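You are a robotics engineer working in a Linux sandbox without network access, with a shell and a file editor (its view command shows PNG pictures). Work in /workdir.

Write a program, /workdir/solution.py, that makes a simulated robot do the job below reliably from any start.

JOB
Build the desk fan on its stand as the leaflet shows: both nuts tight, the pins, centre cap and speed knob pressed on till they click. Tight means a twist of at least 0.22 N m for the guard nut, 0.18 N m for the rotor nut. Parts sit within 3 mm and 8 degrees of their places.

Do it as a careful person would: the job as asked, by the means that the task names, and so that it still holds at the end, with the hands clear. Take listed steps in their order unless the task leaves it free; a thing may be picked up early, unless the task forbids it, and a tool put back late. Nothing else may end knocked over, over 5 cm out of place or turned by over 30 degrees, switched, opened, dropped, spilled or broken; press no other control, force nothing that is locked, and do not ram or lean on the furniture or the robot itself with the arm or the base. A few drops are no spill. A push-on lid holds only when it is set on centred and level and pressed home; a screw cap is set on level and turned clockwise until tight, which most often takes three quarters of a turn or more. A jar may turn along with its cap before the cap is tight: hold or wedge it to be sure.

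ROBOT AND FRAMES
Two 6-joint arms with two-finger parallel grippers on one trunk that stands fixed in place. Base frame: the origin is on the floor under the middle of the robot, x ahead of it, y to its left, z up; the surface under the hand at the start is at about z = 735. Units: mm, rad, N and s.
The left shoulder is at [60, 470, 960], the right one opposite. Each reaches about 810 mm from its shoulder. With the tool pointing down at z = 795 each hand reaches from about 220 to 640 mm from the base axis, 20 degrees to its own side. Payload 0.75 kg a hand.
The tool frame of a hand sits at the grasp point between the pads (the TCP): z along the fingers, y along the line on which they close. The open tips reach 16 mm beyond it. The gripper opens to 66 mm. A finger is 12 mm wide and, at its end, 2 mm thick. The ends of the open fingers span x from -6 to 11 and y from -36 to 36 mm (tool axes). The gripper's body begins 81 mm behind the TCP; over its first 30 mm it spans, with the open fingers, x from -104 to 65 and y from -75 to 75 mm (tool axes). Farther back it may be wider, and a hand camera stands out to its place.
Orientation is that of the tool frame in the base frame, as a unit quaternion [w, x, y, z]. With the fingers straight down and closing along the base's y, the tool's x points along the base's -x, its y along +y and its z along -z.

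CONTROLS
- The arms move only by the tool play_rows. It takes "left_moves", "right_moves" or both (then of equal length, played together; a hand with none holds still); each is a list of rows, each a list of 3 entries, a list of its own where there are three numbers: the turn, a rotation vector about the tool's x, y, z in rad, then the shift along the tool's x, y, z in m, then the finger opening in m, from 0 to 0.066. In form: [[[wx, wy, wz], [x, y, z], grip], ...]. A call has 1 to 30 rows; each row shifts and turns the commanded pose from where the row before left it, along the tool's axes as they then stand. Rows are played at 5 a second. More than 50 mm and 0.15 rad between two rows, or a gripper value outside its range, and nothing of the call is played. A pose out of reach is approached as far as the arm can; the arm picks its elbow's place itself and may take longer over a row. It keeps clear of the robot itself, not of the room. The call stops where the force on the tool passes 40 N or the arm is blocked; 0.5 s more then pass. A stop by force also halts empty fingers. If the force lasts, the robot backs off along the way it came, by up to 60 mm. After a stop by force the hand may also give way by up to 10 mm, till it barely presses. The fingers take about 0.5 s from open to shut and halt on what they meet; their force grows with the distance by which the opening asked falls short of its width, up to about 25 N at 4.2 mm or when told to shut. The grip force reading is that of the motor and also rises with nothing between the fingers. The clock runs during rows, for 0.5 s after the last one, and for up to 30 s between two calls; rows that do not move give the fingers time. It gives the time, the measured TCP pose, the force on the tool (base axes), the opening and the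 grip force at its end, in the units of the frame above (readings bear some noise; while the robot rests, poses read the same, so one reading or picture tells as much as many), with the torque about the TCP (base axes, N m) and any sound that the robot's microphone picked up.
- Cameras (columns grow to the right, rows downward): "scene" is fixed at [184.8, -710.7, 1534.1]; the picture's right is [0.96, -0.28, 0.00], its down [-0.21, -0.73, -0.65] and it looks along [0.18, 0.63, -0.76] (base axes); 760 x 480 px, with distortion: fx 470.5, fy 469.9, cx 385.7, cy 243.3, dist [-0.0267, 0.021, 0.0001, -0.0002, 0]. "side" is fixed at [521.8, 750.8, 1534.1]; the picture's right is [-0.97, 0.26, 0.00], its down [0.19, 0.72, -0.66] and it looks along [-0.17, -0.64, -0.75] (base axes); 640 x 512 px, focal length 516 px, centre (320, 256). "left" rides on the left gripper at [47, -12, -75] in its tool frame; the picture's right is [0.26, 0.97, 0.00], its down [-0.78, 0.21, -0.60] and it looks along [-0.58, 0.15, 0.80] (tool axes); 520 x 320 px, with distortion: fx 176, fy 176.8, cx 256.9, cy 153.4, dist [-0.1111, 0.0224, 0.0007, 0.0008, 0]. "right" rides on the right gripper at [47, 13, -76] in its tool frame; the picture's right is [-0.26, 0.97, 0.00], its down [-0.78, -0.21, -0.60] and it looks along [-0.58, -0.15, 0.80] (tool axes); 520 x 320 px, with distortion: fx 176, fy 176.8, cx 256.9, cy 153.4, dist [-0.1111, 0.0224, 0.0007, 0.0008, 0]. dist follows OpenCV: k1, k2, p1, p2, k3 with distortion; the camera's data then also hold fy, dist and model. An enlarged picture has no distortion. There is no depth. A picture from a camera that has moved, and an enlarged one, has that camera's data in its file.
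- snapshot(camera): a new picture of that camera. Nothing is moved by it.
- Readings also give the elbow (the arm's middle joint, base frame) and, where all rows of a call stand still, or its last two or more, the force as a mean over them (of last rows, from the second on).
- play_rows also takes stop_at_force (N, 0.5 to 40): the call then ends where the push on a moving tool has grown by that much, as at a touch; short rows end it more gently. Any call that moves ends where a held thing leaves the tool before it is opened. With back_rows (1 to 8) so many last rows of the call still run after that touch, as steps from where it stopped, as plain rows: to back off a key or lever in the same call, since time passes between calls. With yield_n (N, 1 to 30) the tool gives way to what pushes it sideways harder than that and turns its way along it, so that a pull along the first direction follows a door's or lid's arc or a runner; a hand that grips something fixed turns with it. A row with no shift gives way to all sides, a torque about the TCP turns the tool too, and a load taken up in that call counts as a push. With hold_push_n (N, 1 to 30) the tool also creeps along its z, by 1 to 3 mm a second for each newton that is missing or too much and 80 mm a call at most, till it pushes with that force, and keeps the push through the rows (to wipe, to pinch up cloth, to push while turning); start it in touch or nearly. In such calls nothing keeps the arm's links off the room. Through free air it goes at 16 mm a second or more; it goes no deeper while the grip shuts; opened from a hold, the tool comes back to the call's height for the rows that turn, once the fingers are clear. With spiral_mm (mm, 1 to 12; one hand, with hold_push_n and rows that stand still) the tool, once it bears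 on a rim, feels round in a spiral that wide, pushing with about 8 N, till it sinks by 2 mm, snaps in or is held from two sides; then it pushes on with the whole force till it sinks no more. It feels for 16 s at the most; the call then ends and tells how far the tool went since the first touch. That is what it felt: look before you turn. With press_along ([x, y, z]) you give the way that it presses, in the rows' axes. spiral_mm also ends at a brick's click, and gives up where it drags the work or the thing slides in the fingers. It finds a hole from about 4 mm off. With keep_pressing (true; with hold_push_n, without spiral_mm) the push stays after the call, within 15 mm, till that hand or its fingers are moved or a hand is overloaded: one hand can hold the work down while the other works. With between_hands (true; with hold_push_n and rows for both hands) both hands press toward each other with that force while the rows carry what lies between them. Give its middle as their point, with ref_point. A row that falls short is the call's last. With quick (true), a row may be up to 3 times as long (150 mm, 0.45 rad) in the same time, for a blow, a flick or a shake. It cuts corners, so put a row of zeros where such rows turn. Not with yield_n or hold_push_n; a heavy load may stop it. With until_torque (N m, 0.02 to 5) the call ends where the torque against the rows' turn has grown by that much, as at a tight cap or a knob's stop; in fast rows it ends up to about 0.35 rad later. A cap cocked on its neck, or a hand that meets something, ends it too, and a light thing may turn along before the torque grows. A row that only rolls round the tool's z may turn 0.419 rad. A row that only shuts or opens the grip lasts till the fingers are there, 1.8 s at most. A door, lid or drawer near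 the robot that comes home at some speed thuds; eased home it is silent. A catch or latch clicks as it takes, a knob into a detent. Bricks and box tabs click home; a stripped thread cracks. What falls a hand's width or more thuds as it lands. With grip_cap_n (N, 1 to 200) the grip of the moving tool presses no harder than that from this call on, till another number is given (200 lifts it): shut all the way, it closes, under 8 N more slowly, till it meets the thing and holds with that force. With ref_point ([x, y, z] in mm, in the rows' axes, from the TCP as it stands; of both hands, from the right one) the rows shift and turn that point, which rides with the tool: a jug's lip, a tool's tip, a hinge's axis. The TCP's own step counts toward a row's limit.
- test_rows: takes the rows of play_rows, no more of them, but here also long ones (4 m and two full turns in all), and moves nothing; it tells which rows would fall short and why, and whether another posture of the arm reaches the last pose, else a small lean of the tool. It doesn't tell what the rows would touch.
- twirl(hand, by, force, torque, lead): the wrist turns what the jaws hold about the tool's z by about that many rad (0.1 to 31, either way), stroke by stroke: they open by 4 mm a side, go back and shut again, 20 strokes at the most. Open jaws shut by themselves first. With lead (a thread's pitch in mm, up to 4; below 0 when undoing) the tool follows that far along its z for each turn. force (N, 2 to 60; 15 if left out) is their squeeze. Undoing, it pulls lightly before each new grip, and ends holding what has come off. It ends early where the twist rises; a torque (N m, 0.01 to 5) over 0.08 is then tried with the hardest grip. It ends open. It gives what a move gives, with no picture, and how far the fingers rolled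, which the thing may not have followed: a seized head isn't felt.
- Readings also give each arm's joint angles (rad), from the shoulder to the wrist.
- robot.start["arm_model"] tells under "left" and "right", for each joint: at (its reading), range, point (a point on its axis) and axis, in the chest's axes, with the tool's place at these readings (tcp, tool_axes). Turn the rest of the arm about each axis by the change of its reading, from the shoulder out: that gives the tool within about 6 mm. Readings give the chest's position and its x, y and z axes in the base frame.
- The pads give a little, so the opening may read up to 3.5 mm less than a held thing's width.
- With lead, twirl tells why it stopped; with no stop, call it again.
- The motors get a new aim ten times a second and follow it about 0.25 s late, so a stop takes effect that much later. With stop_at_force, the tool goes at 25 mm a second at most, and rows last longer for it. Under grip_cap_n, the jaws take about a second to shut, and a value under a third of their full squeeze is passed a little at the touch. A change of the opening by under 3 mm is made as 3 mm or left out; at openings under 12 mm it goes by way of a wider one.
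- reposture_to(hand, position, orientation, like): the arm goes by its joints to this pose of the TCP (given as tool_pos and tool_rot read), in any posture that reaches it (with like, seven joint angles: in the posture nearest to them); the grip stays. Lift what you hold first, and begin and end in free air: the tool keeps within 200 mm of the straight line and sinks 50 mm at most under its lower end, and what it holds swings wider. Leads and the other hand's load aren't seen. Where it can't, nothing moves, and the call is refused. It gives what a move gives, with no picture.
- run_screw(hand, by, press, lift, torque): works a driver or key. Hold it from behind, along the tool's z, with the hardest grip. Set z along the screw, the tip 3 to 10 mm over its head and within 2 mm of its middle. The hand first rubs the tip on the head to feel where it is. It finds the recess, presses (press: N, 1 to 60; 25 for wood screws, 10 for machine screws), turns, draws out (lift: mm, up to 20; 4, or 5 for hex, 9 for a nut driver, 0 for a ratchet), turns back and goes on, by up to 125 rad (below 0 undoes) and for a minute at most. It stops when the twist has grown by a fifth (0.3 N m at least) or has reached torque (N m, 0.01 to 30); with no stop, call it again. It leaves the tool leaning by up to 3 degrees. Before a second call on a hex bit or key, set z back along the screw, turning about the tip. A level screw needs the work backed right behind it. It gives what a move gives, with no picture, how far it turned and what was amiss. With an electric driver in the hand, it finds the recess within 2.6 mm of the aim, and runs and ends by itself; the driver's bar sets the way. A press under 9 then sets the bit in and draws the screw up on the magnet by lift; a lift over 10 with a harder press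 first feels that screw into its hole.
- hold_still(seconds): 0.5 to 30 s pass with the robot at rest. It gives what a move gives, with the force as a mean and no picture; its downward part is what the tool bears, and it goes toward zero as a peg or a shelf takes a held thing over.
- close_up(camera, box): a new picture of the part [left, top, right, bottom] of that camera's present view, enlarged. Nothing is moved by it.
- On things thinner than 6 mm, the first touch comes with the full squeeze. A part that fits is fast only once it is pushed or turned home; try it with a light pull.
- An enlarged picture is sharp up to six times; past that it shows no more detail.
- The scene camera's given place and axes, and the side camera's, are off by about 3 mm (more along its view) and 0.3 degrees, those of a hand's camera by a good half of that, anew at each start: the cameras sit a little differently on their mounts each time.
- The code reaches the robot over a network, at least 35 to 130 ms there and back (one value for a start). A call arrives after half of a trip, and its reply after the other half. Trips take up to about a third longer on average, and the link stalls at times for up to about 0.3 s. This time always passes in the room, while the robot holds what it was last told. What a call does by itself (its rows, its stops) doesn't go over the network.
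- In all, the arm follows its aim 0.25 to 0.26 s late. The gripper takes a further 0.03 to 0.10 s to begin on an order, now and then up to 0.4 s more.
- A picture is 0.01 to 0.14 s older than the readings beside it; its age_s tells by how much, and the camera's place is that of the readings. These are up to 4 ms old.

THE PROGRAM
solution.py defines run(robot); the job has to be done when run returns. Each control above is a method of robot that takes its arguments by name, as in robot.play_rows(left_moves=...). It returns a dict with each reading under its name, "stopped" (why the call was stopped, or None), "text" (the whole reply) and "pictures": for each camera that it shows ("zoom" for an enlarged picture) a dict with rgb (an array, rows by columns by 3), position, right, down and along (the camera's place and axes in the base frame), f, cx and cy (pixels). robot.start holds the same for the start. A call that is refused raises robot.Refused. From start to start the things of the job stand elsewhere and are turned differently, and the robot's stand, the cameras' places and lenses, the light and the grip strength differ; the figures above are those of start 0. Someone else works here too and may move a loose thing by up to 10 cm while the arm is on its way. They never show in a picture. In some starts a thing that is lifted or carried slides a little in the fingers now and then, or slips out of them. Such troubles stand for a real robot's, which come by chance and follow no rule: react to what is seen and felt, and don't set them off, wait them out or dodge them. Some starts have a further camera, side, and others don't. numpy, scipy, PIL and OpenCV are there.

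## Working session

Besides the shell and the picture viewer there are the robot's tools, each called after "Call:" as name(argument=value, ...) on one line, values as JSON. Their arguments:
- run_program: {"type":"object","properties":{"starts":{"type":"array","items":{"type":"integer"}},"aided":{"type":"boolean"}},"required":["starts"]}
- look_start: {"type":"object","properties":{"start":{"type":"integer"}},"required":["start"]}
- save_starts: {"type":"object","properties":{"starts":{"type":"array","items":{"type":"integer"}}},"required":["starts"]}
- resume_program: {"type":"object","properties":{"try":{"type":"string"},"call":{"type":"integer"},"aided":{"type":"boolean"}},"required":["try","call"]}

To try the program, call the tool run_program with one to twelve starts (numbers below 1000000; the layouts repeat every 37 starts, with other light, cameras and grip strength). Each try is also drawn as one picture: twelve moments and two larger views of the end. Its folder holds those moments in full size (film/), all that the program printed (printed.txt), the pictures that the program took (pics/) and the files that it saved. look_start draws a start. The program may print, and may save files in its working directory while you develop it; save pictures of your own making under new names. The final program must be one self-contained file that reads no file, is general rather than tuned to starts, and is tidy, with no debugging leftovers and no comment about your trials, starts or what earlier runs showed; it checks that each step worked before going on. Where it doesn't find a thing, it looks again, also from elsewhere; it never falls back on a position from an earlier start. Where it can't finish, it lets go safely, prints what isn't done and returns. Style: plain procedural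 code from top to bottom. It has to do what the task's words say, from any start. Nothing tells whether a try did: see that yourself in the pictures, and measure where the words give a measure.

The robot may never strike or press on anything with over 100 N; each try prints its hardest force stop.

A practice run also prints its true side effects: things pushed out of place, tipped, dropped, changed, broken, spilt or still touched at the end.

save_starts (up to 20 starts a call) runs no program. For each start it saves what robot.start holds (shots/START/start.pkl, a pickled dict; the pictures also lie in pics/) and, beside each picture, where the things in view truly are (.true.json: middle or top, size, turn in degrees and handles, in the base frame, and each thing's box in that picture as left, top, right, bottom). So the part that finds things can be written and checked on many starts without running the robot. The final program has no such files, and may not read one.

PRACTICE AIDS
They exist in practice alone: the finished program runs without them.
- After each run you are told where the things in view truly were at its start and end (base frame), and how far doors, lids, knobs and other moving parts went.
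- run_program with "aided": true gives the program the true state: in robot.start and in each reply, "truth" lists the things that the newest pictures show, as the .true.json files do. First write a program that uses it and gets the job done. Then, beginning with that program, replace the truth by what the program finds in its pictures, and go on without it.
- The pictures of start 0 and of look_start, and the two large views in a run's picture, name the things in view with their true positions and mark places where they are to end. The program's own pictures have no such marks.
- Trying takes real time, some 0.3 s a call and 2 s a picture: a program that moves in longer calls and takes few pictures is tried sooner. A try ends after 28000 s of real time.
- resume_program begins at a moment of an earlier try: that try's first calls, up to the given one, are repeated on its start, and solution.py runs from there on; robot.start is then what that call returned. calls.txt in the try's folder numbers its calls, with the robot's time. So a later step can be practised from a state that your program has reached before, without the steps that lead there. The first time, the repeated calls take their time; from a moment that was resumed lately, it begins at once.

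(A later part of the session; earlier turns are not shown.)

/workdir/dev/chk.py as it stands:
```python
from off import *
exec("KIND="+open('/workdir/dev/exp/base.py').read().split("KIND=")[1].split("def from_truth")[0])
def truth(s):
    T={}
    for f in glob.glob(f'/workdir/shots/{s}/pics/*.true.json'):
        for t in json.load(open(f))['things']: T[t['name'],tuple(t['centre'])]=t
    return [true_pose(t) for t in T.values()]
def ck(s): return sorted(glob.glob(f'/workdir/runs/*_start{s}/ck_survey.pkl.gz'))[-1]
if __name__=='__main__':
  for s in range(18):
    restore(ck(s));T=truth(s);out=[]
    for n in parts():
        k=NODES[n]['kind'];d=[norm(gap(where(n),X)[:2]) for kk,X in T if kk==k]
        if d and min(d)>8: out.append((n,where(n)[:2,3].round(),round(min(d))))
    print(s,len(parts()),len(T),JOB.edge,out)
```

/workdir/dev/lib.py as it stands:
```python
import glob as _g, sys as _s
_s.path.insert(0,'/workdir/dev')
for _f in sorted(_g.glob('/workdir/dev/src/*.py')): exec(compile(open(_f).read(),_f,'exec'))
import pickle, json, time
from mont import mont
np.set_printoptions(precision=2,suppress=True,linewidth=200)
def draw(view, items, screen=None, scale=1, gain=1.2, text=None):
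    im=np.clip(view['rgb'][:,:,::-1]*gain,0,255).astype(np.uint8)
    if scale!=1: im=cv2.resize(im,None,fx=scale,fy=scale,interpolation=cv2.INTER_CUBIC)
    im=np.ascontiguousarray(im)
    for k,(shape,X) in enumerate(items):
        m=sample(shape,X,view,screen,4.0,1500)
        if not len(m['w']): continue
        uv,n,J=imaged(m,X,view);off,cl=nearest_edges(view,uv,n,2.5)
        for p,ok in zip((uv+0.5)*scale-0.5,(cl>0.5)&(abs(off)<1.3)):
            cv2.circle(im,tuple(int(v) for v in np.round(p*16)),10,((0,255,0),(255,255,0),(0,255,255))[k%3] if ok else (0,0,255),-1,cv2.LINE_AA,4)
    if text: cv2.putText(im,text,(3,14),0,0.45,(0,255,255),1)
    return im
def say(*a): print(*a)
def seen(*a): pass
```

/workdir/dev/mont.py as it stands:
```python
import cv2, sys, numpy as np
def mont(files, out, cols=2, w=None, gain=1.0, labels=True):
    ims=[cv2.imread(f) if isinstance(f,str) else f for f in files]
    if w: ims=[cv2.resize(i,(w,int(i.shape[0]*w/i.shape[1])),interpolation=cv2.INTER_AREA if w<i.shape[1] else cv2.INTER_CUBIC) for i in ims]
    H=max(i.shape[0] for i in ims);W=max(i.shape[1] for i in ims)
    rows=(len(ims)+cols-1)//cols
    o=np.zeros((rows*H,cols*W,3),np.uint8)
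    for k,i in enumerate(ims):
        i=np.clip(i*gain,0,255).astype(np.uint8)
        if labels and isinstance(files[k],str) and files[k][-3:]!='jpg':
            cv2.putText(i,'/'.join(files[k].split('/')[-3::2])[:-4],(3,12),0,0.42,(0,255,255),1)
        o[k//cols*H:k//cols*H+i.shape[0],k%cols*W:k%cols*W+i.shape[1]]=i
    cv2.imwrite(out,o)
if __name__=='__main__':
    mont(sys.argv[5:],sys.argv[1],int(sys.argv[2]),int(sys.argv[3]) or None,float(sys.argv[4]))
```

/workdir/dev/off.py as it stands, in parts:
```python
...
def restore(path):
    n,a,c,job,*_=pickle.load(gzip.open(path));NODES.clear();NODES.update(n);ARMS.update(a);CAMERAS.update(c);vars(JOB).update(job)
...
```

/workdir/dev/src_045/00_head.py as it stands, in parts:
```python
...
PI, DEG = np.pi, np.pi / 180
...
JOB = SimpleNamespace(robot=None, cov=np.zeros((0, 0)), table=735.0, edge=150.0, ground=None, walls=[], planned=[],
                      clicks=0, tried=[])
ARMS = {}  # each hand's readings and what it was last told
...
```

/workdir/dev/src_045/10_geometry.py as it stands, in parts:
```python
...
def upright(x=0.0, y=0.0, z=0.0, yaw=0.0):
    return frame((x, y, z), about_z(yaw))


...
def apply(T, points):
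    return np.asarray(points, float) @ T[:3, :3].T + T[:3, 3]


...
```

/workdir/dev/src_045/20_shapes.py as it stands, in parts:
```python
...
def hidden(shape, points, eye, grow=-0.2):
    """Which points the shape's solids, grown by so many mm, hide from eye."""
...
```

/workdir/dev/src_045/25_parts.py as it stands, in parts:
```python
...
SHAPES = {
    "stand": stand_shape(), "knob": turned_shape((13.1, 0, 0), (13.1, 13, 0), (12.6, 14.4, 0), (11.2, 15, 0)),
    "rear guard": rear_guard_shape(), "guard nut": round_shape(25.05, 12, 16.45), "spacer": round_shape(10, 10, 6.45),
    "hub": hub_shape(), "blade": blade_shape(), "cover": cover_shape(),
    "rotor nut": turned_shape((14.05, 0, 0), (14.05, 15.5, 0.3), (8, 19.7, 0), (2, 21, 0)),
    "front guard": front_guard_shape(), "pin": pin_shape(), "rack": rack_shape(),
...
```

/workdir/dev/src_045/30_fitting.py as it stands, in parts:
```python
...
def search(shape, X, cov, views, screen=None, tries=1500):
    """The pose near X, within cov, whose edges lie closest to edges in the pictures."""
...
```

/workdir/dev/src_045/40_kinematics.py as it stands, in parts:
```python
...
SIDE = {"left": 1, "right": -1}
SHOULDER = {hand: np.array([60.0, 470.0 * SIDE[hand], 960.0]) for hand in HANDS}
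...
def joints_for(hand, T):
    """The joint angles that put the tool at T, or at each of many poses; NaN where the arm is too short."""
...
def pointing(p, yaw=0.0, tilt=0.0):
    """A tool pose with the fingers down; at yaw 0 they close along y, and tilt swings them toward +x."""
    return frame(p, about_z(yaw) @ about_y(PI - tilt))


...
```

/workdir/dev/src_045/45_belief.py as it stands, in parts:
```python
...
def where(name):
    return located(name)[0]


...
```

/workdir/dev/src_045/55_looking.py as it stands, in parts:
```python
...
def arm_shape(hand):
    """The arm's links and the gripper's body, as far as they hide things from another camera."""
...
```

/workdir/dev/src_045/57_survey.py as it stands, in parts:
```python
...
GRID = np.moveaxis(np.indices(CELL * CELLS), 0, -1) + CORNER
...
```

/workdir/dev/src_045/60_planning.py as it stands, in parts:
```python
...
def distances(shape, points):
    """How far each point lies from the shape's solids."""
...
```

```bash
cd /workdir; python - <<'E'
import glob,re,numpy as np
rows=[]
for r in ('031','033','043','045'):
    for d in sorted(glob.glob(f'runs/{r}_start*')):
        cur=None
        for l in open(d+'/log.txt'):
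            if 'PLAN blade' in l: tilt=l.split('tilt')[1].strip()
            m=re.search(r'c\d+ (lined up \w+|pushed|spiral|load|down|DONE) blade (\d) rel \[([^\]]*)\] \[([^\]]*)\]',l)
            if m:
                p=np.array(m[3].split(),float); a=np.array(m[4].split(),float)
                yaw=np.round(a[2]/90)*np.pi/2
                c,s=np.cos(yaw),np.sin(yaw)
                rad,tan=p[0]*c+p[1]*s-17,-p[0]*s+p[1]*c
                k=m[1].split()[0]
                if k=='lined': cur=dict(d=d[5:],b=m[2],tilt=tilt);rows.append(cur)
                cur[k]=(rad,tan,p[2])
z=np.array([r['pushed'][2] for r in rows if 'pushed' in r]);print(np.histogram(z,np.arange(131,140,0.5)))
z=np.array([r['load'][2] for r in rows if 'load' in r]);print(np.histogram(z,np.arange(124,140,1)))
f=lambda t:'-' if t is None else '%5.1f %5.1f %5.1f'%t
for r in rows:
    if r.get('load',(0,0,0))[2]>134.6 or r.get('down',(0,0,0))[2]>127.5: print(r['d'],r['b'],r['tilt'],*['| '+f(r.get(k)) for k in ('lined','pushed','spiral','load','down','DONE')])
E
```

```text
(array([ 7,  5, 10, 13, 16, 17, 11, 10,  6,  6,  8, 14, 15, 21, 14, 10,  3]), array([131. , 131.5, 132. , 132.5, 133. , 133.5, 134. , 134.5, 135. ,
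       135.5, 136. , 136.5, 137. , 137.5, 138. , 138.5, 139. , 139.5]))
(array([27,  7,  0,  1,  2,  0,  3, 14, 33, 39, 25, 20,  9,  4,  3]), array([124, 125, 126, 127, 128, 129, 130, 131, 132, 133, 134, 135, 136,
       137, 138, 139]))
031_start11 3 [15. 15.] |   0.2  -0.2 141.9 |  -0.2   1.2 134.8 | - |   0.3   0.8 134.8 |   0.5   0.7 125.9 |   0.0   0.3 125.6
031_start13 1 [15. 15.] |  -0.2  -0.1 140.8 |  -0.2  -0.2 134.6 | - |  -0.3  -0.2 134.8 |  -0.3  -0.9 125.2 |  -0.6  -0.7 125.1
031_start13 2 [28. 28.] |   0.5  -0.4 140.2 |   1.4   1.3 136.1 | - |   1.9   1.0 136.3 |   4.8   3.3 135.6 |  -0.4  -0.2 125.1
031_start15 2 [0. 0.] |  -0.2   0.1 141.3 |  -0.3   0.3 137.4 | - |   0.3   0.2 135.9 |   0.1  -0.1 125.3 |  -0.2   0.1 125.4
031_start49 1 [28. 28.] |   0.1   0.2 140.9 |   1.6  -0.7 136.0 | - |   1.6  -1.0 136.2 |   4.6  -1.9 135.6 |  -0.5  -0.5 132.2
031_start49 1 [5. 0.] |  -0.6  -0.6 141.5 |  -0.0  -0.9 135.9 | - |   0.2  -0.8 134.9 |  -0.0  -1.1 124.2 |  -0.8  -0.9 125.0
031_start49 2 [15. 15.] |  -0.8   1.4 142.8 |   0.2  -0.9 134.9 | - |   0.0  -0.9 135.1 |   0.1  -0.8 125.2 |  -0.3  -0.9 125.2
031_start49 3 [15. 15.] |  -0.4  -0.3 142.2 |  -3.2   1.8 138.5 |   0.8   0.2 133.1 |   1.0   0.0 135.4 | - | -
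031_start78 1 [0. 0.] |   1.6   0.2 139.9 |  -1.9  -0.9 139.6 |  -4.3  -2.7 137.3 |  -4.3  -2.1 137.9 | - | -
031_start79 1 [0. 0.] |   0.4  -0.3 142.2 |  -0.2  -0.1 134.8 | - |   0.1  -0.0 134.8 |  -0.3   0.2 125.2 |  -0.1   0.3 125.1
031_start8 2 [38. 38.] |   0.8   1.2 141.7 |   1.0   1.0 138.3 | - |  -0.3  -0.4 136.7 |   2.7  -0.2 136.7 |  -0.5   1.2 124.9
031_start8 4 [15. 15.] |  -2.8   0.3 140.2 |   3.3  -0.0 135.7 | - |  -2.4   0.1 137.9 | - | -
031_start80 1 [0. 0.] |   0.3  -0.2 142.1 |  -0.2   0.4 133.8 | - |  -0.1   0.2 134.7 |  -0.1  -1.0 125.3 |  -0.5  -0.3 125.4
033_start0 4 [0. 0.] |  -0.1  -0.1 140.4 |  -0.1  -0.1 137.1 | - |  -0.3  -0.9 135.5 |   0.4  -0.6 128.0 |  -0.3  -0.8 125.3
033_start1 3 [28. 28.] |   0.1   0.2 141.0 |  -4.2   0.7 138.0 |  -3.7  -0.1 133.7 |   1.0   0.1 135.4 | - | -
033_start1 3 [28. 28.] |   0.3  -0.2 141.8 |  -2.2   0.7 138.9 |  -2.0  -0.1 138.8 |  -2.6  -0.2 138.6 | - | -
033_start115 1 [0. 0.] |   0.2   0.4 142.5 |   0.1  -0.3 132.5 | - |   0.1  -0.0 132.8 |  -0.4   0.5 128.3 |  -0.4  -0.5 125.0
033_start116 3 [15. 15.] |  -0.2   0.2 142.1 |   1.3  -0.5 136.4 | - |   1.4  -1.0 136.2 |   4.8  -1.6 135.5 |  -0.4   0.4 125.4
033_start117 2 [15. 15.] |   2.2  -0.3 142.1 |  -0.5  -0.6 134.7 | - |  -0.5  -0.6 135.1 |  -0.6   0.2 125.1 |  -0.5   0.3 125.3
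033_start117 4 [0. 0.] |  -0.9  -0.2 141.6 |  -0.5   1.0 135.0 | - |  -0.4   0.6 134.9 |   0.1   0.3 124.6 |  -0.5   0.7 125.1
033_start18 2 [0. 0.] |  -0.1  -0.7 140.8 |   0.4  -0.2 134.8 | - |   0.3  -0.2 135.0 |   0.1   0.2 125.6 |  -0.1  -0.2 125.3
033_start18 3 [15. 15.] |   0.4   0.5 140.2 |   0.5  -0.6 135.2 | - |   0.5  -0.2 135.4 |   0.5   0.5 124.9 |  -0.1  -0.0 125.2
033_start19 1 [38. 38.] |   0.2   0.1 141.0 |  -0.6   1.3 137.1 | - |   0.5   0.2 135.5 |  -0.9   0.2 129.1 |  -0.4  -0.2 125.0
033_start19 4 [15. 15.] |  -0.5   1.4 139.9 |   0.2  -1.3 136.4 | - |   0.4  -0.8 136.1 |  -0.4  -0.8 125.1 |  -0.4  -0.6 125.1
033_start2 1 [38. 38.] |  -1.3   0.4 142.3 |   0.8   0.0 135.0 | - |   0.8   0.1 135.2 |   0.3  -0.8 125.5 |  -0.2  -0.5 125.0
033_start3 1 [28. 28.] |   0.5  -0.5 139.3 |  -0.1   2.2 137.5 | - |   1.0   0.6 136.2 |  -0.8   0.7 130.3 |  -0.4   0.3 125.2
033_start9 1 [15. 15.] |  -0.2   0.6 140.9 |   1.9   1.6 137.3 | - |  -0.2   1.2 135.0 |   0.8   0.6 126.2 |  -0.3   1.0 125.0
033_start9 4 [28. 28.] |   0.6   0.0 142.1 |   0.5  -1.4 135.9 | - |   0.3  -1.1 136.3 |   0.2  -0.9 124.6 |  -0.0  -0.4 125.1
043_start10 1 [0. 0.] |   0.5   0.2 141.5 |  -1.6  -2.1 137.7 |  -1.4   5.0 137.1 |  -2.1   4.5 137.3 | - | -
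043_start151 1 [28. 28.] |  -1.0   1.7 143.0 |  -1.3   1.0 137.5 | - |   0.3  -0.0 135.9 |  -0.6   0.6 126.6 |  -0.5  -0.6 125.3
043_start151 4 [15. 15.] |  -0.3   0.1 141.0 |  -0.1   0.7 135.2 | - |   0.1   1.0 135.1 |   0.3   1.0 124.9 |  -0.5   0.6 125.3
043_start154 1 [0. 0.] |  -0.2   0.5 140.8 |   0.0  -0.4 135.8 | - |   0.2  -0.5 136.0 |   0.2  -0.4 126.2 |  -0.1   0.6 125.3
043_start18 1 [15. 15.] |  -0.4   0.5 140.2 |  -0.0   0.2 134.8 | - |  -0.3   0.0 135.2 |  -0.2  -0.2 125.1 |  -0.7   0.4 125.1
043_start202 2 [15. 15.] |  -0.6  -0.3 142.3 |  -0.0  -0.5 135.6 | - |   0.0  -0.5 135.8 |  -0.1  -0.8 127.3 |  -0.2   0.8 125.2
043_start202 3 [0. 1.] |   0.1  -0.5 141.3 |  -0.2  -1.1 135.4 | - |   0.0  -0.8 135.4 |  -0.3  -0.7 125.2 |  -0.5  -0.5 125.3
043_start4 2 [15. 15.] |  -0.2  -1.4 139.8 |  -0.8   0.2 135.0 | - |  -0.2   0.1 134.8 |   0.5   0.2 125.9 |  -0.1  -0.6 125.2
043_start4 3 [15. 15.] |  -0.2  -0.1 140.9 |   0.4   0.8 134.5 | - |   0.1   0.8 134.7 |   0.1   1.0 124.5 |  -0.2   0.8 125.1
043_start6 2 [15. 15.] |  -0.3   0.5 142.5 |  -0.2   0.7 136.1 | - |   0.1   0.7 135.9 |   0.7  -0.7 125.1 |  -0.2  -0.5 125.1
045_start13 1 [15. 15.] |  -0.2  -0.5 139.4 |   0.1  -1.8 136.6 | - |   0.5  -0.4 135.9 |  -0.7  -0.8 126.6 |  -0.3   0.4 125.2
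045_start13 2 [28. 28.] |   0.0  -0.3 139.9 |   1.0   1.3 136.2 | - |   1.1   1.0 136.7 |   3.7   2.3 135.6 |  -0.6  -0.4 129.9
045_start17 2 [15. 15.] |  -0.2   0.1 140.2 |  -3.2   1.3 138.8 |  -1.4   2.3 137.4 |   4.4   4.8 137.5 | - | -
045_start17 3 [15. 15.] |   0.4  -0.1 139.6 |   0.2  -1.4 136.6 | - |   0.3   0.1 135.1 |   0.2  -0.6 125.6 |  -0.0  -0.3 125.2
045_start51 4 [15. 15.] |   0.1   0.1 141.3 |  -0.0   0.3 139.2 |   4.1   0.6 133.5 |  -0.2  -0.7 134.7 | - | -
045_start8 2 [38. 38.] |  -1.9  -0.8 141.4 |   3.6  -3.3 138.3 |   2.2  -3.4 137.8 |   3.0  -3.7 138.0 | - | -
045_start8 4 [15. 15.] |  -0.1   0.7 140.2 |  -0.1  -0.8 135.3 | - |  -0.1  -0.4 135.5 |   0.1  -0.5 127.2 |  -0.5   0.5 125.1
045_start86 1 [0. 0.] |  -0.4   0.3 140.6 |   0.3  -0.9 136.2 | - |  -0.1  -0.6 135.9 |  -0.2  -0.2 124.9 |  -0.7  -0.4 125.2
045_start86 3 [15. 15.] |  -1.1   0.3 142.6 |  -4.0   2.9 138.4 |  -1.9   1.3 135.5 |   4.8   1.5 138.1 | - | -
```

```bash
cd /workdir; cat dev/exp/e22.py; ls -d runs/042* runs/041*; grep -h "DROP\|LAND" runs/042_*/log.txt | cut -c1-200 | head -70
```

```text
# how do parts land when they leave the fingers on the way?
def main(robot):
    begin(robot);survey();checkpoint('survey');plan_fan(where('stand'))
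    rng=np.random.default_rng(int(abs(where('stand')[0,3])*100))
    for name in ['blade 1','blade 2','blade 3','blade 4','knob','rotor nut','spacer']:
        try:
            say('=====',name)
            way=easiest_grip(name,lambda g:rng.uniform(0,1.2,len(g)));hand=way['hand'];take(name,way)
            spots,detour=free_spots(name,NODES[name]['rest']);grip=inv(NODES[name]['pose'])
            free=JOB.ground.copy()
            for shape,Y in standing(name): cv2.fillConvexPoly(free,footprint(shape,Y),0)
            D=cv2.distanceTransform(free,cv2.DIST_L2,3);uv=np.clip(np.int32(spots[:,:2,3]-CORNER),0,CELL*CELLS-1)
            c=arm_cost(hand,spots@grip,150)-0.05*np.minimum(D[uv[:,0],uv[:,1]],90)
            X=spots[c.argmin()];h=rng.uniform(50,160);T=raised(X@grip,h)
            d=unit(np.cross((0,0,1),T[:3,3]-SHOULDER[hand]))
            travel(hand,moved(T,-d*90))
            w=ARMS[hand]['width'];P=[moved(T,d*s) for s in (-90,-60,-30,0,30,60)];rows=[]
            for k,(A,B) in enumerate(zip(P,P[1:])): rows.append(row_between(A,B,0 if k<2 else w+6))
            r=robot.play_rows(**{hand+'_moves':rows});take_readings(r);ARMS[hand]['aim']=ARMS[hand]['q']+SAG;ARMS[hand]['opening']=w+6
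            robot.hold_still(seconds=1.5)
            say('DROP',name,round(h))
            photo(hand,X[:3,3],90,name+' h%d'%h)
            put_node(name,None,X,spread(20,5))
            free_hands()
            photo('scene',X[:3,3],70,name+' scene')
            if True: continue
            if find([name]): say('LOST',name);del NODES[name]
            else: say('FOUND',name,where(name)[:3,3]-X[:3,3],lean_of(where(name))/DEG)
            if name in NODES and is_upside_down(where(name)): lay_down(name);say('LAID')
        except Exception as e:
            say('TROUBLE',traceback.format_exc())
            try: free_hands();take_stock()
            except Exception as e: say('TROUBLE2',e)
runs/041_start0
runs/041_start3
runs/041_start5
runs/041_start8
runs/042_start1
runs/042_start10
runs/042_start12
runs/042_start4
  68.6 c81 DROP blade 1 155
  92.9 c100 DROP blade 2 87
 119.2 c119 DROP blade 3 79
 144.5 c138 DROP blade 4 124
 172.1 c160 DROP knob 159
 201.8 c180 DROP rotor nut 133
 232.3 c200 DROP spacer 89
  63.8 c76 DROP blade 1 139
 108.3 c132 DROP blade 3 127
 135.1 c151 DROP blade 4 114
 161.2 c170 DROP knob 56
 189.9 c190 DROP rotor nut 124
 213.6 c209 DROP spacer 73
  81.8 c126 DROP blade 2 95
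 107.0 c146 DROP blade 3 56
 132.5 c165 DROP blade 4 105
 161.3 c184 DROP knob 114
 190.7 c204 DROP rotor nut 142
 215.5 c223 DROP spacer 77
  75.8 c86 DROP blade 1 71
 104.6 c105 DROP blade 2 110
 131.1 c125 DROP blade 3 156
 159.3 c145 DROP blade 4 88
 186.8 c164 DROP knob 135
 215.1 c184 DROP rotor nut 85
 244.4 c205 DROP spacer 146
```

```bash
cd /workdir; ls runs/042_start1 | head -40; grep -n "def photo" -A14 dev/exp/base.py; grep -h "photo\|PHOTO" runs/042_start1/log.txt | head -5; ls runs/042_start1/*.jpg | wc -l
```

```text
calls.txt
ck_survey.pkl.gz
film
film.png
log.txt
pics
printed.txt
solution.py
state.pkl
v001.jpg
v002.jpg
v003.jpg
v004.jpg
v005.jpg
v006.jpg
v007.jpg
v008.jpg
v009.jpg
v010.jpg
v011.jpg
v012.jpg
v013.jpg
v014.jpg
v015.jpg
v016.jpg
v017.jpg
v018.jpg
v019.jpg
v020.jpg
v021.jpg
v022.jpg
v023.jpg
v024.jpg
v025.jpg
v026.jpg
v027.jpg
v028.jpg
v029.jpg
v030.jpg
v031.jpg
22:def photo(camera,p,size=30,text=''):
23-    v=zoom(camera,np.array([p],float),size)
24-    if v is not None:
25-        DEV.n+=1;cv2.imwrite('v%03d.jpg'%DEV.n,drawn(v,[],None,'%03d %s'%(DEV.n,text)),[1,85]);say('  photo',DEV.n,camera,text)
26-class Spy:
27-    def __init__(s,r): s.r=r;s.start=r.start;s.Refused=r.Refused
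28-    def __getattr__(s,k):
29-        def f(**kw):
30-            r=getattr(s.r,k)(**kw);DEV.calls+=1
31-            if 'time' in r:
32-                DEV.t=r['time']
33-                extra=[l for l in r['text'].split('\n') if not l.startswith(('stop','time:','left_','right_','chest','left joints allow','right joints allow'))]
34-                if extra or r.get('stopped'): say('  <',k,r.get('stopped'),extra)
35-            return r
36-        return f
  68.6 c82   photo 30 right blade 1 h155
  77.5 c89   photo 31 scene blade 1 scene
  92.9 c101   photo 35 left blade 2 h87
 103.2 c108   photo 36 scene blade 2 scene
 128.9 c126   photo 40 scene blade 3 scene
59
```

```bash
cd /workdir; f=$(for d in runs/042_start*; do grep "photo.* scene .*scene" $d/log.txt | awk -v d=$d '{printf "%s/v%03d.jpg\n", d, $4}'; done); python dev/mont.py view/a.png 6 270 1.0 $f
```

```text
(no output)
```

View /workdir/view/a.png

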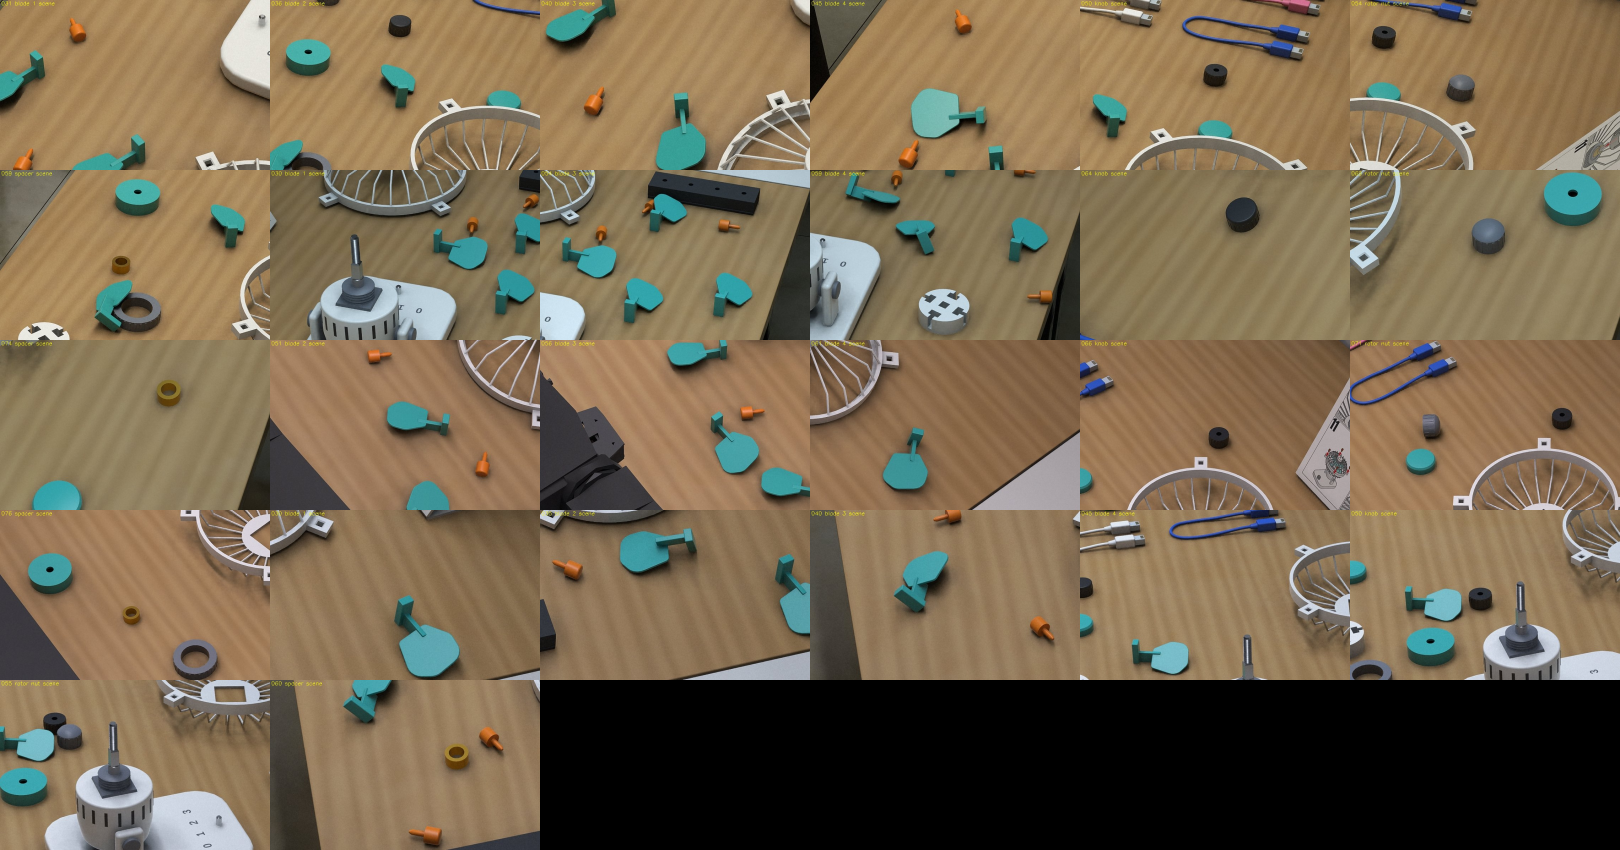

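```bash
cd /workdir; cat dev/off.py | head -50; cat > /tmp/st.py <<'E'
import sys;sys.path.insert(0,'/workdir/dev')
from lib import *
s=SHAPES['blade'];P=np.unique(s['edges'][:,:3].round(3),axis=0)
# centre of mass by sampling
g=np.random.default_rng(0).uniform(P.min(0),P.max(0),(2000000,3));ins=distances(s,g)<0
for k,pl in enumerate(s['blocks']):
    m=((g@pl[:,:3].T-pl[:,3]).max(1)<0);print(k,m.mean()*np.prod(np.ptp(P,axis=0)),g[m].mean(0))
c=g[ins].mean(0);print('com',c)
H=ConvexHull(P)
for eq,sx in zip(H.equations,H.simplices):
    n=eq[:3];h=-(eq[3]+n@c);q=c+h*n
    A=P[sx];w=np.linalg.lstsq(np.c_[A,np.ones(3)].T,np.r_[q,1],rcond=None)[0]
    if w.min()>-0.1: print('up in part frame',(-n).round(2),'lean',round(np.degrees(np.arccos(-n[2]))),'com h',round(h,1),'w',w.round(2),A.round(0).tolist())
E
python /tmp/st.py
```

```text
# offline: restore a checkpoint and stub the robot
from lib import *
import gzip
def restore(path):
    n,a,c,job,*_=pickle.load(gzip.open(path));NODES.clear();NODES.update(n);ARMS.update(a);CAMERAS.update(c);vars(JOB).update(job)
def plot(items=(),name='a'):
    im=np.dstack([JOB.ground*90+40]*3).astype(np.uint8)
    for n in parts():
        cv2.polylines(im,[footprint(shape_of(n),where(n))],True,(0,255,255),1);cv2.putText(im,n,tuple(footprint(shape_of(n),where(n))[0,0]),0,0.4,(255,255,255),1)
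    for s,X in list(JOB.walls)+list(items): cv2.polylines(im,[footprint(s,X)],True,(0,0,255),1)
    return im
def pic(path):
    j=json.load(open(path[:-3]+'json'));j['rgb']=cv2.imread(path)[:,:,::-1].copy();return j
def last_scan(run,cam='scene'):
    fs=sorted(glob.glob(run+'/pics/*_zoom.png'));X=where(cam+' camera');t=[]
    for f in fs[::-1]:
        j=json.load(open(f[:-3]+'json'))
        if norm(np.array(j['position'])-X[:3,3])<20: t.append(view_of(pic(f),X))
        elif t: break
    return top_view(cam,X[:3,3],t[:10])
import glob
0 1864.6787898647995 [-0.01 -0.01 12.89]
1 1105.6889306735998 [15.39 -0.    6.38]
2 1688.8468384241996 [40.23 -4.62  9.29]
com [18.19 -1.69 10.04]
up in part frame [0.48 0.88 0.  ] lean 90 com h 13.7 w [0.62 0.28 0.1 ] [[21.0, -19.0, 4.0], [-3.0, -6.0, 26.0], [-3.0, -6.0, 0.0]]
up in part frame [ 0.25  0.92 -0.29] lean 107 com h 13.5 w [0.29 0.23 0.47] [[21.0, -19.0, 4.0], [44.0, -26.0, 2.0], [-3.0, -6.0, 26.0]]
up in part frame [ 0.25 -0.97  0.  ] lean 90 com h 12.3 w [0.46 0.1  0.43] [[-3.0, 6.0, 0.0], [-3.0, 6.0, 26.0], [39.0, 16.0, 17.0]]
up in part frame [-0.11 -0.69  0.71] lean 45 com h 10.6 w [0.16 0.5  0.35] [[52.0, 15.0, 16.0], [3.0, 6.0, 0.0], [28.0, 2.0, 0.0]]
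up in part frame [-0.26  0.34 -0.91] lean 155 com h 11.8 w [0.1  0.68 0.21] [[60.0, 6.0, 14.0], [3.0, -6.0, 26.0], [61.0, -12.0, 7.0]]
up in part frame [0.3  0.72 0.62] lean 51 com h 15.4 w [0.32 0.07 0.6 ] [[44.0, -25.0, 1.0], [21.0, -18.0, 3.0], [-3.0, -6.0, 0.0]]
up in part frame [-0.    0.02  1.  ] lean 1 com h 10.1 w [-0.05  0.35  0.7 ] [[44.0, -25.0, 1.0], [3.0, -6.0, 0.0], [28.0, -2.0, 0.0]]
up in part frame [-1.   -0.06 -0.02] lean 91 com h 41.9 w [0.69 0.15 0.16] [[60.0, 7.0, 13.0], [61.0, -11.0, 6.0], [61.0, -12.0, 7.0]]
up in part frame [-0.23  0.48 -0.85] lean 148 com h 11.9 w [-0.01  0.69  0.31] [[56.0, -19.0, 4.0], [3.0, -6.0, 26.0], [61.0, -12.0, 7.0]]
up in part frame [ 1.  0. -0.] lean 90 com h 21.4 w [0.35 0.39 0.26] [[-3.0, 6.0, 0.0], [-3.0, -6.0, 26.0], [-3.0, -6.0, 0.0]]
up in part frame [0. 0. 1.] lean 0 com h 10.0 w [ 0.44 -0.06  0.61] [[3.0, -6.0, 0.0], [3.0, 6.0, 0.0], [28.0, 2.0, 0.0]]
up in part frame [0. 0. 1.] lean 0 com h 10.0 w [0.39 0.17 0.44] [[3.0, -6.0, 0.0], [28.0, -2.0, 0.0], [28.0, 2.0, 0.0]]
```

```bash
cd /workdir; cat dev/dry.py; cat > /tmp/hid.py <<'E'
import sys;sys.path.insert(0,'/workdir/dev')
from off import *
pts=np.c_[GRID[::20,::20].reshape(-1,2),np.full(GRID[::20,::20].size//2,735.)]
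seen_=set()
for d in sorted(glob.glob('/workdir/runs/04[35]_start*')+glob.glob('/workdir/runs/03[13]_start*')):
    s=int(d.split('start')[1])
    if s in seen_ or not os.path.exists(d+'/ck_survey.pkl.gz'): continue
    seen_.add(s)
    restore(d+'/ck_survey.pkl.gz')
    P=pts[(pts[:,0]>JOB.edge)&(pts[:,0]<JOB.edge+380)&(abs(pts[:,1])<450)]
    out=[]
    for cam in ('scene','side'):
        eye=where(cam+' camera')[:3,3];hand='left' if eye[1]>0 else 'right';row=[]
        for heading in (-90,-45,0,45,90,135):
            h=heading*DEG*SIDE[hand]
            ARMS[hand]['q']=joints_for(hand,pointing(apply(upright(*SHOULDER[hand][:2],735,h),(230,0,260)),h))
            row.append(hidden(arm_shape(hand),P,eye,0).mean())
        out.append('%s %s %s'%(cam,eye.round(),(np.array(row)*100).round().astype(int)))
    print(s,*out)
E
OMP_NUM_THREADS=1 python /tmp/hid.py
```

```text
# kinematic dry run from the survey checkpoints: python dry.py starts [jitter seed]
import sys,glob as _g;sys.path.insert(0,'/workdir/dev')
exec(open('/workdir/dev/lib.py').read());exec(open('/workdir/dev/off.py').read().replace('from lib import *',''));exec(open('/workdir/dev/chk.py').read().replace('from off import *','').split("if __name__")[0])
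import warnings;warnings.simplefilter('ignore')
LOG=[];W={}
def say(*a): LOG.append(' '.join(str(x) for x in a))
def checkpoint(*a): pass
def state(*a): pass
def rel(*a): return ''
def lead(hand,path,opening=None,rest=0):
    a=ARMS[hand];a['q']=path[-1];a['aim']=path[-1];a['opening']=a['opening'] if opening is None else opening
    return {'stopped':None,'text':''}
follow=lead
def bear(*a,**k): pass
def set_fingers(hand,opening,wait=2,**o): ARMS[hand]['opening']=opening;ARMS[hand]['width']=opening or W['w']-1;return {'stopped':None}
_grasp=grasp
def grasp(name,way): W['w']=way['width'];W['n']+=1;_grasp(name,way)
def look(*a,**k): return {'match':1}
def look_at_fan(*a,**k): pass
def take_stock(): pass
def loosen(*a): pass
def enter(hand,name,seat,gate): line_up(hand,name,seat,gate);push_to(hand,tool_for(name,seat,max(gate-5.5,seat[2,3]-2)),2)
def press(hand,point,forces,sink):
    if forces[-1]>20: JOB.clicks+=1
def feel_round(hand): pass
def check_seat(*a): pass
def screw_on(name):
    hand,seat=bring(name);enter(hand,name,seat,FITS[name][1]);push_to(hand,tool_for(name,seat,seat[2,3]));release(hand,name)
_release=release
def release(hand,name):
    kind=NODES[name]['kind'];base=FITS[kind][0];X=fan_for(kind)@nearest_seat(name)
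    let_go(hand,name,base);NODES[name]['pose']=inv(where(base))@X
def put_down(hand,name,X):
    travel(hand, raised(X @ inv(NODES[name]["pose"]), 18));slide_to(hand,X @ inv(NODES[name]["pose"]));let_go(hand,name,None);NODES[name]['pose']=NODES[name]['rest']=X
RACK={2:(468,-296),6:(371,-341),7:(374,-542),12:(323,-388),13:(371,-294),15:(419,-293),16:(319,-343),17:(323,-340),3:(371,-389),11:(323,-343)}
def prepare(s,jit=0):
    restore(ck(s));JOB.robot=SimpleNamespace(Refused=ZeroDivisionError);JOB.tried=[];JOB.cov*=1e-6
    T=truth(s);pins=[X for k,X in T if k=='pin']
    if s in(10,12,13):
        for k,X in enumerate(pins): NODES['pin %d'%(k+1)].update(pose=X,rest=X)
    if 'spacer' not in NODES:
        X=[X for k,X in T if k=='spacer'][0];add_node('spacer',None,X,spread(0.01,0.01),kind='spacer',rest=X)
    if s in RACK: NODES['rack']['pose']=upright(*RACK[s],735)
    if s==11: JOB.edge=195;JOB.ground[:45]=0
def load(s):
    n,a,j=pickle.load(open(f'/tmp/pre{s}.pkl','rb'));NODES.clear();NODES.update(n);ARMS.update(a);vars(JOB).update(j);JOB.robot=SimpleNamespace(Refused=ZeroDivisionError);W['n']=0
def jitter(rng,n=3):
    for name in rng.permutation([p for p in loose_parts() if 'guard'!=p[-5:]])[:n]:
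        spots,_=free_spots(name);d=norm((spots-where(name))[:,:2,3],axis=1);k=np.flatnonzero((d<100)&(d>50))
        if len(k): NODES[name]['pose']=NODES[name]['rest']=spots[rng.choice(k)]
def dry(s,jit=0):
    prepare(s);LOG.clear();W['n']=0;t=time.process_time();res='ok';rng=np.random.default_rng(jit*100+s)
    if jit: jitter(rng,8)
    for name in STEPS:
        say('=====',name);JOB.clicks=0
        pickle.dump((NODES,ARMS,{k:v for k,v in vars(JOB).items() if k!='robot'}),open(f'/tmp/pre{s}.pkl','wb'))
        try: carry_out(name)
        except Trouble as e: res='FAIL %s: %s'%(name,e);break
    site=[l for l in LOG if l.startswith('SITE')][0]
    hard=[' '.join(l.split()[1:3])[:8].replace(' l','').replace(' r','')+'='+l.split('cost ')[1].split()[0][:3] for l in LOG if l.startswith('PLAN') and 'True' in l and float(l.split('cost ')[1].split()[0])>3.5]
    print(s,'e%d'%JOB.edge,site.split('->')[1].split('cost')[0],'aside',sum(l.startswith('ASIDE') for l in LOG),'grips',W['n'],'%.0fs'%(time.process_time()-t),res,hard,flush=True)
    open(f'/tmp/dry{s}.txt','w').write('\n'.join(LOG))
    cv2.imwrite(f'/tmp/dry{s}.png',plot(JOB.planned)[:,100:1250])
if __name__=='__main__':
    for s in eval(sys.argv[1]): dry(s,int(sys.argv[2]) if len(sys.argv)>2 else 0)Traceback (most recent call last):
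  File "/tmp/hid.py", line 7, in <module>
    if s in seen_ or not os.path.exists(d+'/ck_survey.pkl.gz'): continue
                         ^^
NameError: name 'os' is not defined. Did you mean: 's'? Or did you forget to import 'os'?
```

```bash
cd /workdir; sed -i '1s/import sys;/import sys,os;/' /tmp/hid.py; OMP_NUM_THREADS=1 python /tmp/hid.py
```

```text
11 scene [ 255.  894. 1411.] [ 0 12 55 23  0  0] side [-260. -741. 1745.] [53 31 29 36 36 27]
13 scene [  41.  914. 1414.] [ 3 23 34 86  3  7] side [ 699.  933. 1415.] [0 0 0 0 0 0]
15 scene [ 187.  940. 1463.] [ 0 10 52 21  0  0] side [  14. 1554. 1859.] [ 0 12 38 24  0  0]
16 scene [ 163.  853. 1493.] [ 0 29 62 27  0  0] side [ 482. -480. 1686.] [0 0 1 0 0 0]
47 scene [ 171. -839. 1528.] [ 0 24 50 14  0  0] side [ 799. -786. 2008.] [0 0 0 0 0 0]
49 scene [   6. 1169. 1567.] [ 5 19 33 69  8  9] side [ 702.  693. 1582.] [0 0 0 0 0 0]
51 scene [ 177. -886. 1397.] [ 0 18 50 72  0  0] side [ 213.  758. 1484.] [ 0 26 49  8  0  0]
54 scene [  62. -484. 1667.] [ 0 22 11  0  0  4] side [ 598. -702. 1475.] [0 0 1 0 0 0]
78 scene [ 314.  674. 1579.] [ 0  5 15  0  0  0] side [ 209. -764. 1882.] [ 0  9 15  0  0  0]
79 scene [ 671. -590. 1565.] [0 0 0 0 0 0] side [-303. -666. 1793.] [42 29 23 26 26 23]
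8 scene [ 865. -508. 1622.] [0 0 0 0 0 0] side [ -141. -1077.  2159.] [ 0 13 20  9  0  1]
80 scene [ 195. 1138. 1631.] [ 0 14 46 19  0  0] side [  701. -1366.  1844.] [0 0 1 0 0 0]
0 scene [ 187. -713. 1533.] [ 0 31 40  5  0  0] side [ 524.  751. 1533.] [0 0 4 0 0 0]
1 scene [ 693. -677. 1497.] [0 0 0 0 0 0] side [ 130.  800. 1499.] [ 0 30 57 18  0  0]
115 scene [ 696. -572. 1548.] [0 0 0 0 0 0] side [ 124.  647. 1549.] [ 0 29 34  1  0  0]
116 scene [ 471. -592. 1615.] [0 0 3 0 0 0] side [   42. -1317.  1887.] [ 0 23 35 24  0  0]
117 scene [ 190.   18. 1861.] [0 4 0 0 0 0] side [-235. -579. 1881.] [19 25 16  9 12 13]
18 scene [ 627. -665. 1556.] [0 0 0 0 0 0] side [  12. -649. 1978.] [ 0 11 14  0  0  0]
19 scene [  174. -1015.  1538.] [ 0 17 58 27  0  0] side [ 220.  916. 1374.] [ 0  9 53 41  0  0]
2 scene [  56. 1086. 1718.] [ 0 14 33 12  0  0] side [ 171. -796. 1843.] [ 0  3 11  0  0  0]
3 scene [ 159.  772. 1418.] [ 0 28 74 33  0  0] side [ 325. -704. 1593.] [ 0  4 15  0  0  0]
7 scene [ -87.  422. 1994.] [ 0 16  3  0  0  2] side [ 127. -824. 1990.] [ 0 11 16  1  0  0]
9 scene [ 218. -795. 1433.] [ 0 12 61  6  0  0] side [ 759. -568. 1645.] [0 0 0 0 0 0]
10 scene [ 131.  760. 1484.] [ 0 34 55 18  0  0] side [ 315. -899. 1484.] [ 0  6 31  2  0  0]
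12 scene [-133. -700. 1958.] [12 20 18  8  7 10] side [ 692.  574. 1688.] [0 0 1 0 0 0]
14 scene [  132. -1012.  1809.] [ 0 24 30 13  0  0] side [ 761.  532. 1620.] [0 0 0 0 0 0]
151 scene [ 273. -613. 1671.] [ 0  6 12  0  0  0] side [ 722.  468. 1689.] [0 0 0 0 0 0]
154 scene [  41. 1134. 1568.] [ 0 21 45 64  0  2] side [ 783.  806. 1399.] [0 0 0 0 0 0]
165 scene [  -44. -1272.  1932.] [ 3 28 35 31  2  9] side [ 751. -647. 1463.] [0 0 0 0 0 0]
202 scene [  -3.  -12. 1840.] [1 7 0 0 0 0] side [  24.  856. 1428.] [18 30 41 79 22 21]
4 scene [  237. -1024.  1584.] [ 0 13 41 13  0  0] side [ 816.  704. 1401.] [0 0 0 0 0 0]
5 scene [ 664. -568. 1585.] [0 0 0 0 0 0] side [ 118.  576. 1716.] [ 0 14 16  0  0  0]
6 scene [ 333.  773. 1556.] [ 0  5 18  0  0  0] side [ 714. -483. 1668.] [0 0 0 0 0 0]
17 scene [-251. -588. 1905.] [23 24 17 11 14 14] side [ 642. -524. 1646.] [0 0 0 0 0 0]
44 scene [-178.  374. 1460.] [58 12  0  7 10  5] side [ 207. -891. 1458.] [ 0 16 61 22  0  0]
46 scene [  -6.  749. 1902.] [ 0 11 17  1  0  0] side [ 789. -562. 1636.] [0 0 0 0 0 0]
86 scene [ 757.  503. 1704.] [0 0 0 0 0 0] side [ 137. -560. 1700.] [ 0 16 17  0  0  0]
91 scene [-182. -653. 1896.] [17 24 19 10 11 12] side [ 705. -499. 1643.] [0 0 0 0 0 0]
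```

```bash
cd /workdir; grep -h "out of reach" runs/0{31,33,43,45}_start*/log.txt | cut -c1-330 | head -12; grep -c "out of reach" runs/0{31,33,43,45}_start*/log.txt | grep -v ":0"; RUN=045 dev/S 16 "===== knob" 22
```

```text
1388.6 c1479   < play_rows None ["right hand out of reach, approached as far as the arm can: row 1 (row 1: the arm can't take that pose from this posture; short by 0.0 mm and 0.052 rad)"]
 262.5 c225   < play_rows None ["left hand out of reach, approached as far as the arm can: row 2 (row 2: the arm would meet the robot's body; short by 3.0 mm and 0.0 rad)"]
 263.3 c226   < play_rows None ["left hand out of reach, approached as far as the arm can: row 1 (row 1: the arm would meet the robot's body; short by 3.0 mm and 0.0 rad)"]
 264.2 c227   < play_rows None ["left hand out of reach, approached as far as the arm can: row 1 (row 1: the arm would meet the robot's body; short by 3.0 mm and 0.0 rad)"]
 306.7 c249   < play_rows None ["right hand out of reach, approached as far as the arm can: row 1 (row 1: the arm can't take that pose from this posture; short by 0.0 mm and 0.052 rad)"]
runs/031_start51/log.txt:1
runs/045_start16/log.txt:3
runs/045_start47/log.txt:1
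===== knob
PLAN knob left cost 0.16 True [242. -69. 755.] tilt [0. 0.]
grip knob 25.0 [ 0.53 -0.17  0.96]
lined up True knob rel [   0.39 -112.1    30.9 ] [-0.   0.2 30.2]
pushed knob rel [   1.86 -111.94   28.47] [-0.1 -0.3 30.2]
bear 4 [-0.4  2.8  7.8] [ 0.  -0.1 -0.2]
  < play_rows stopped in row 5 (left hand): it sank and
bears again, or is held from two sides; the commanded pose is now the measured one ['the left tool wen
spiral knob rel [  -0.12 -112.02   20.36] [ 0.   0.1 30.1]
load knob rel [   0.1  -112.19   20.6 ] [ 1.1  1.8 30.2] [0.13 0.9  2.06]
down knob rel [   0.26 -112.31   21.15] [-0.1  0.1 30.4]
bear 7 [0.2 1.9 8.9] [-0.23  0.7  -0.49]
bear 11 [ 0.  -0.8 15.2] [-0.17  0.59 -0.97]
  < play_rows None ["left hand out of reach, approached as far as the arm can: row 2 (row 2: the arm would meet the robot's body; short by 3.0 mm and 0.0 rad)
bear 15 [-1.3  4.4 14.2] [-0.21  0.71 -0.86]
  < play_rows None ["left hand out of reach, approached as far as the arm can: row 1 (row 1: the arm would meet the robot's body; short by 3.0 mm and 0.0 rad)
bear 19 [-0.2  3.7 14.1] [-0.21  0.71 -0.86]
  < play_rows None ["left hand out of reach, approached as far as the arm can: row 1 (row 1: the arm would meet the robot's body; short by 3.0 mm and 0.0 rad)
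bear 23 [-1.7  4.1 14.2] [-0.21  0.71 -0.86]
DONE knob rel [   6.6  -109.99   35.19] [-4.2 -0.8 30.6] [ 6.93 15.49  4.24] [False, True, False]
TROUBLE the knob does not sit right
GONE []
```

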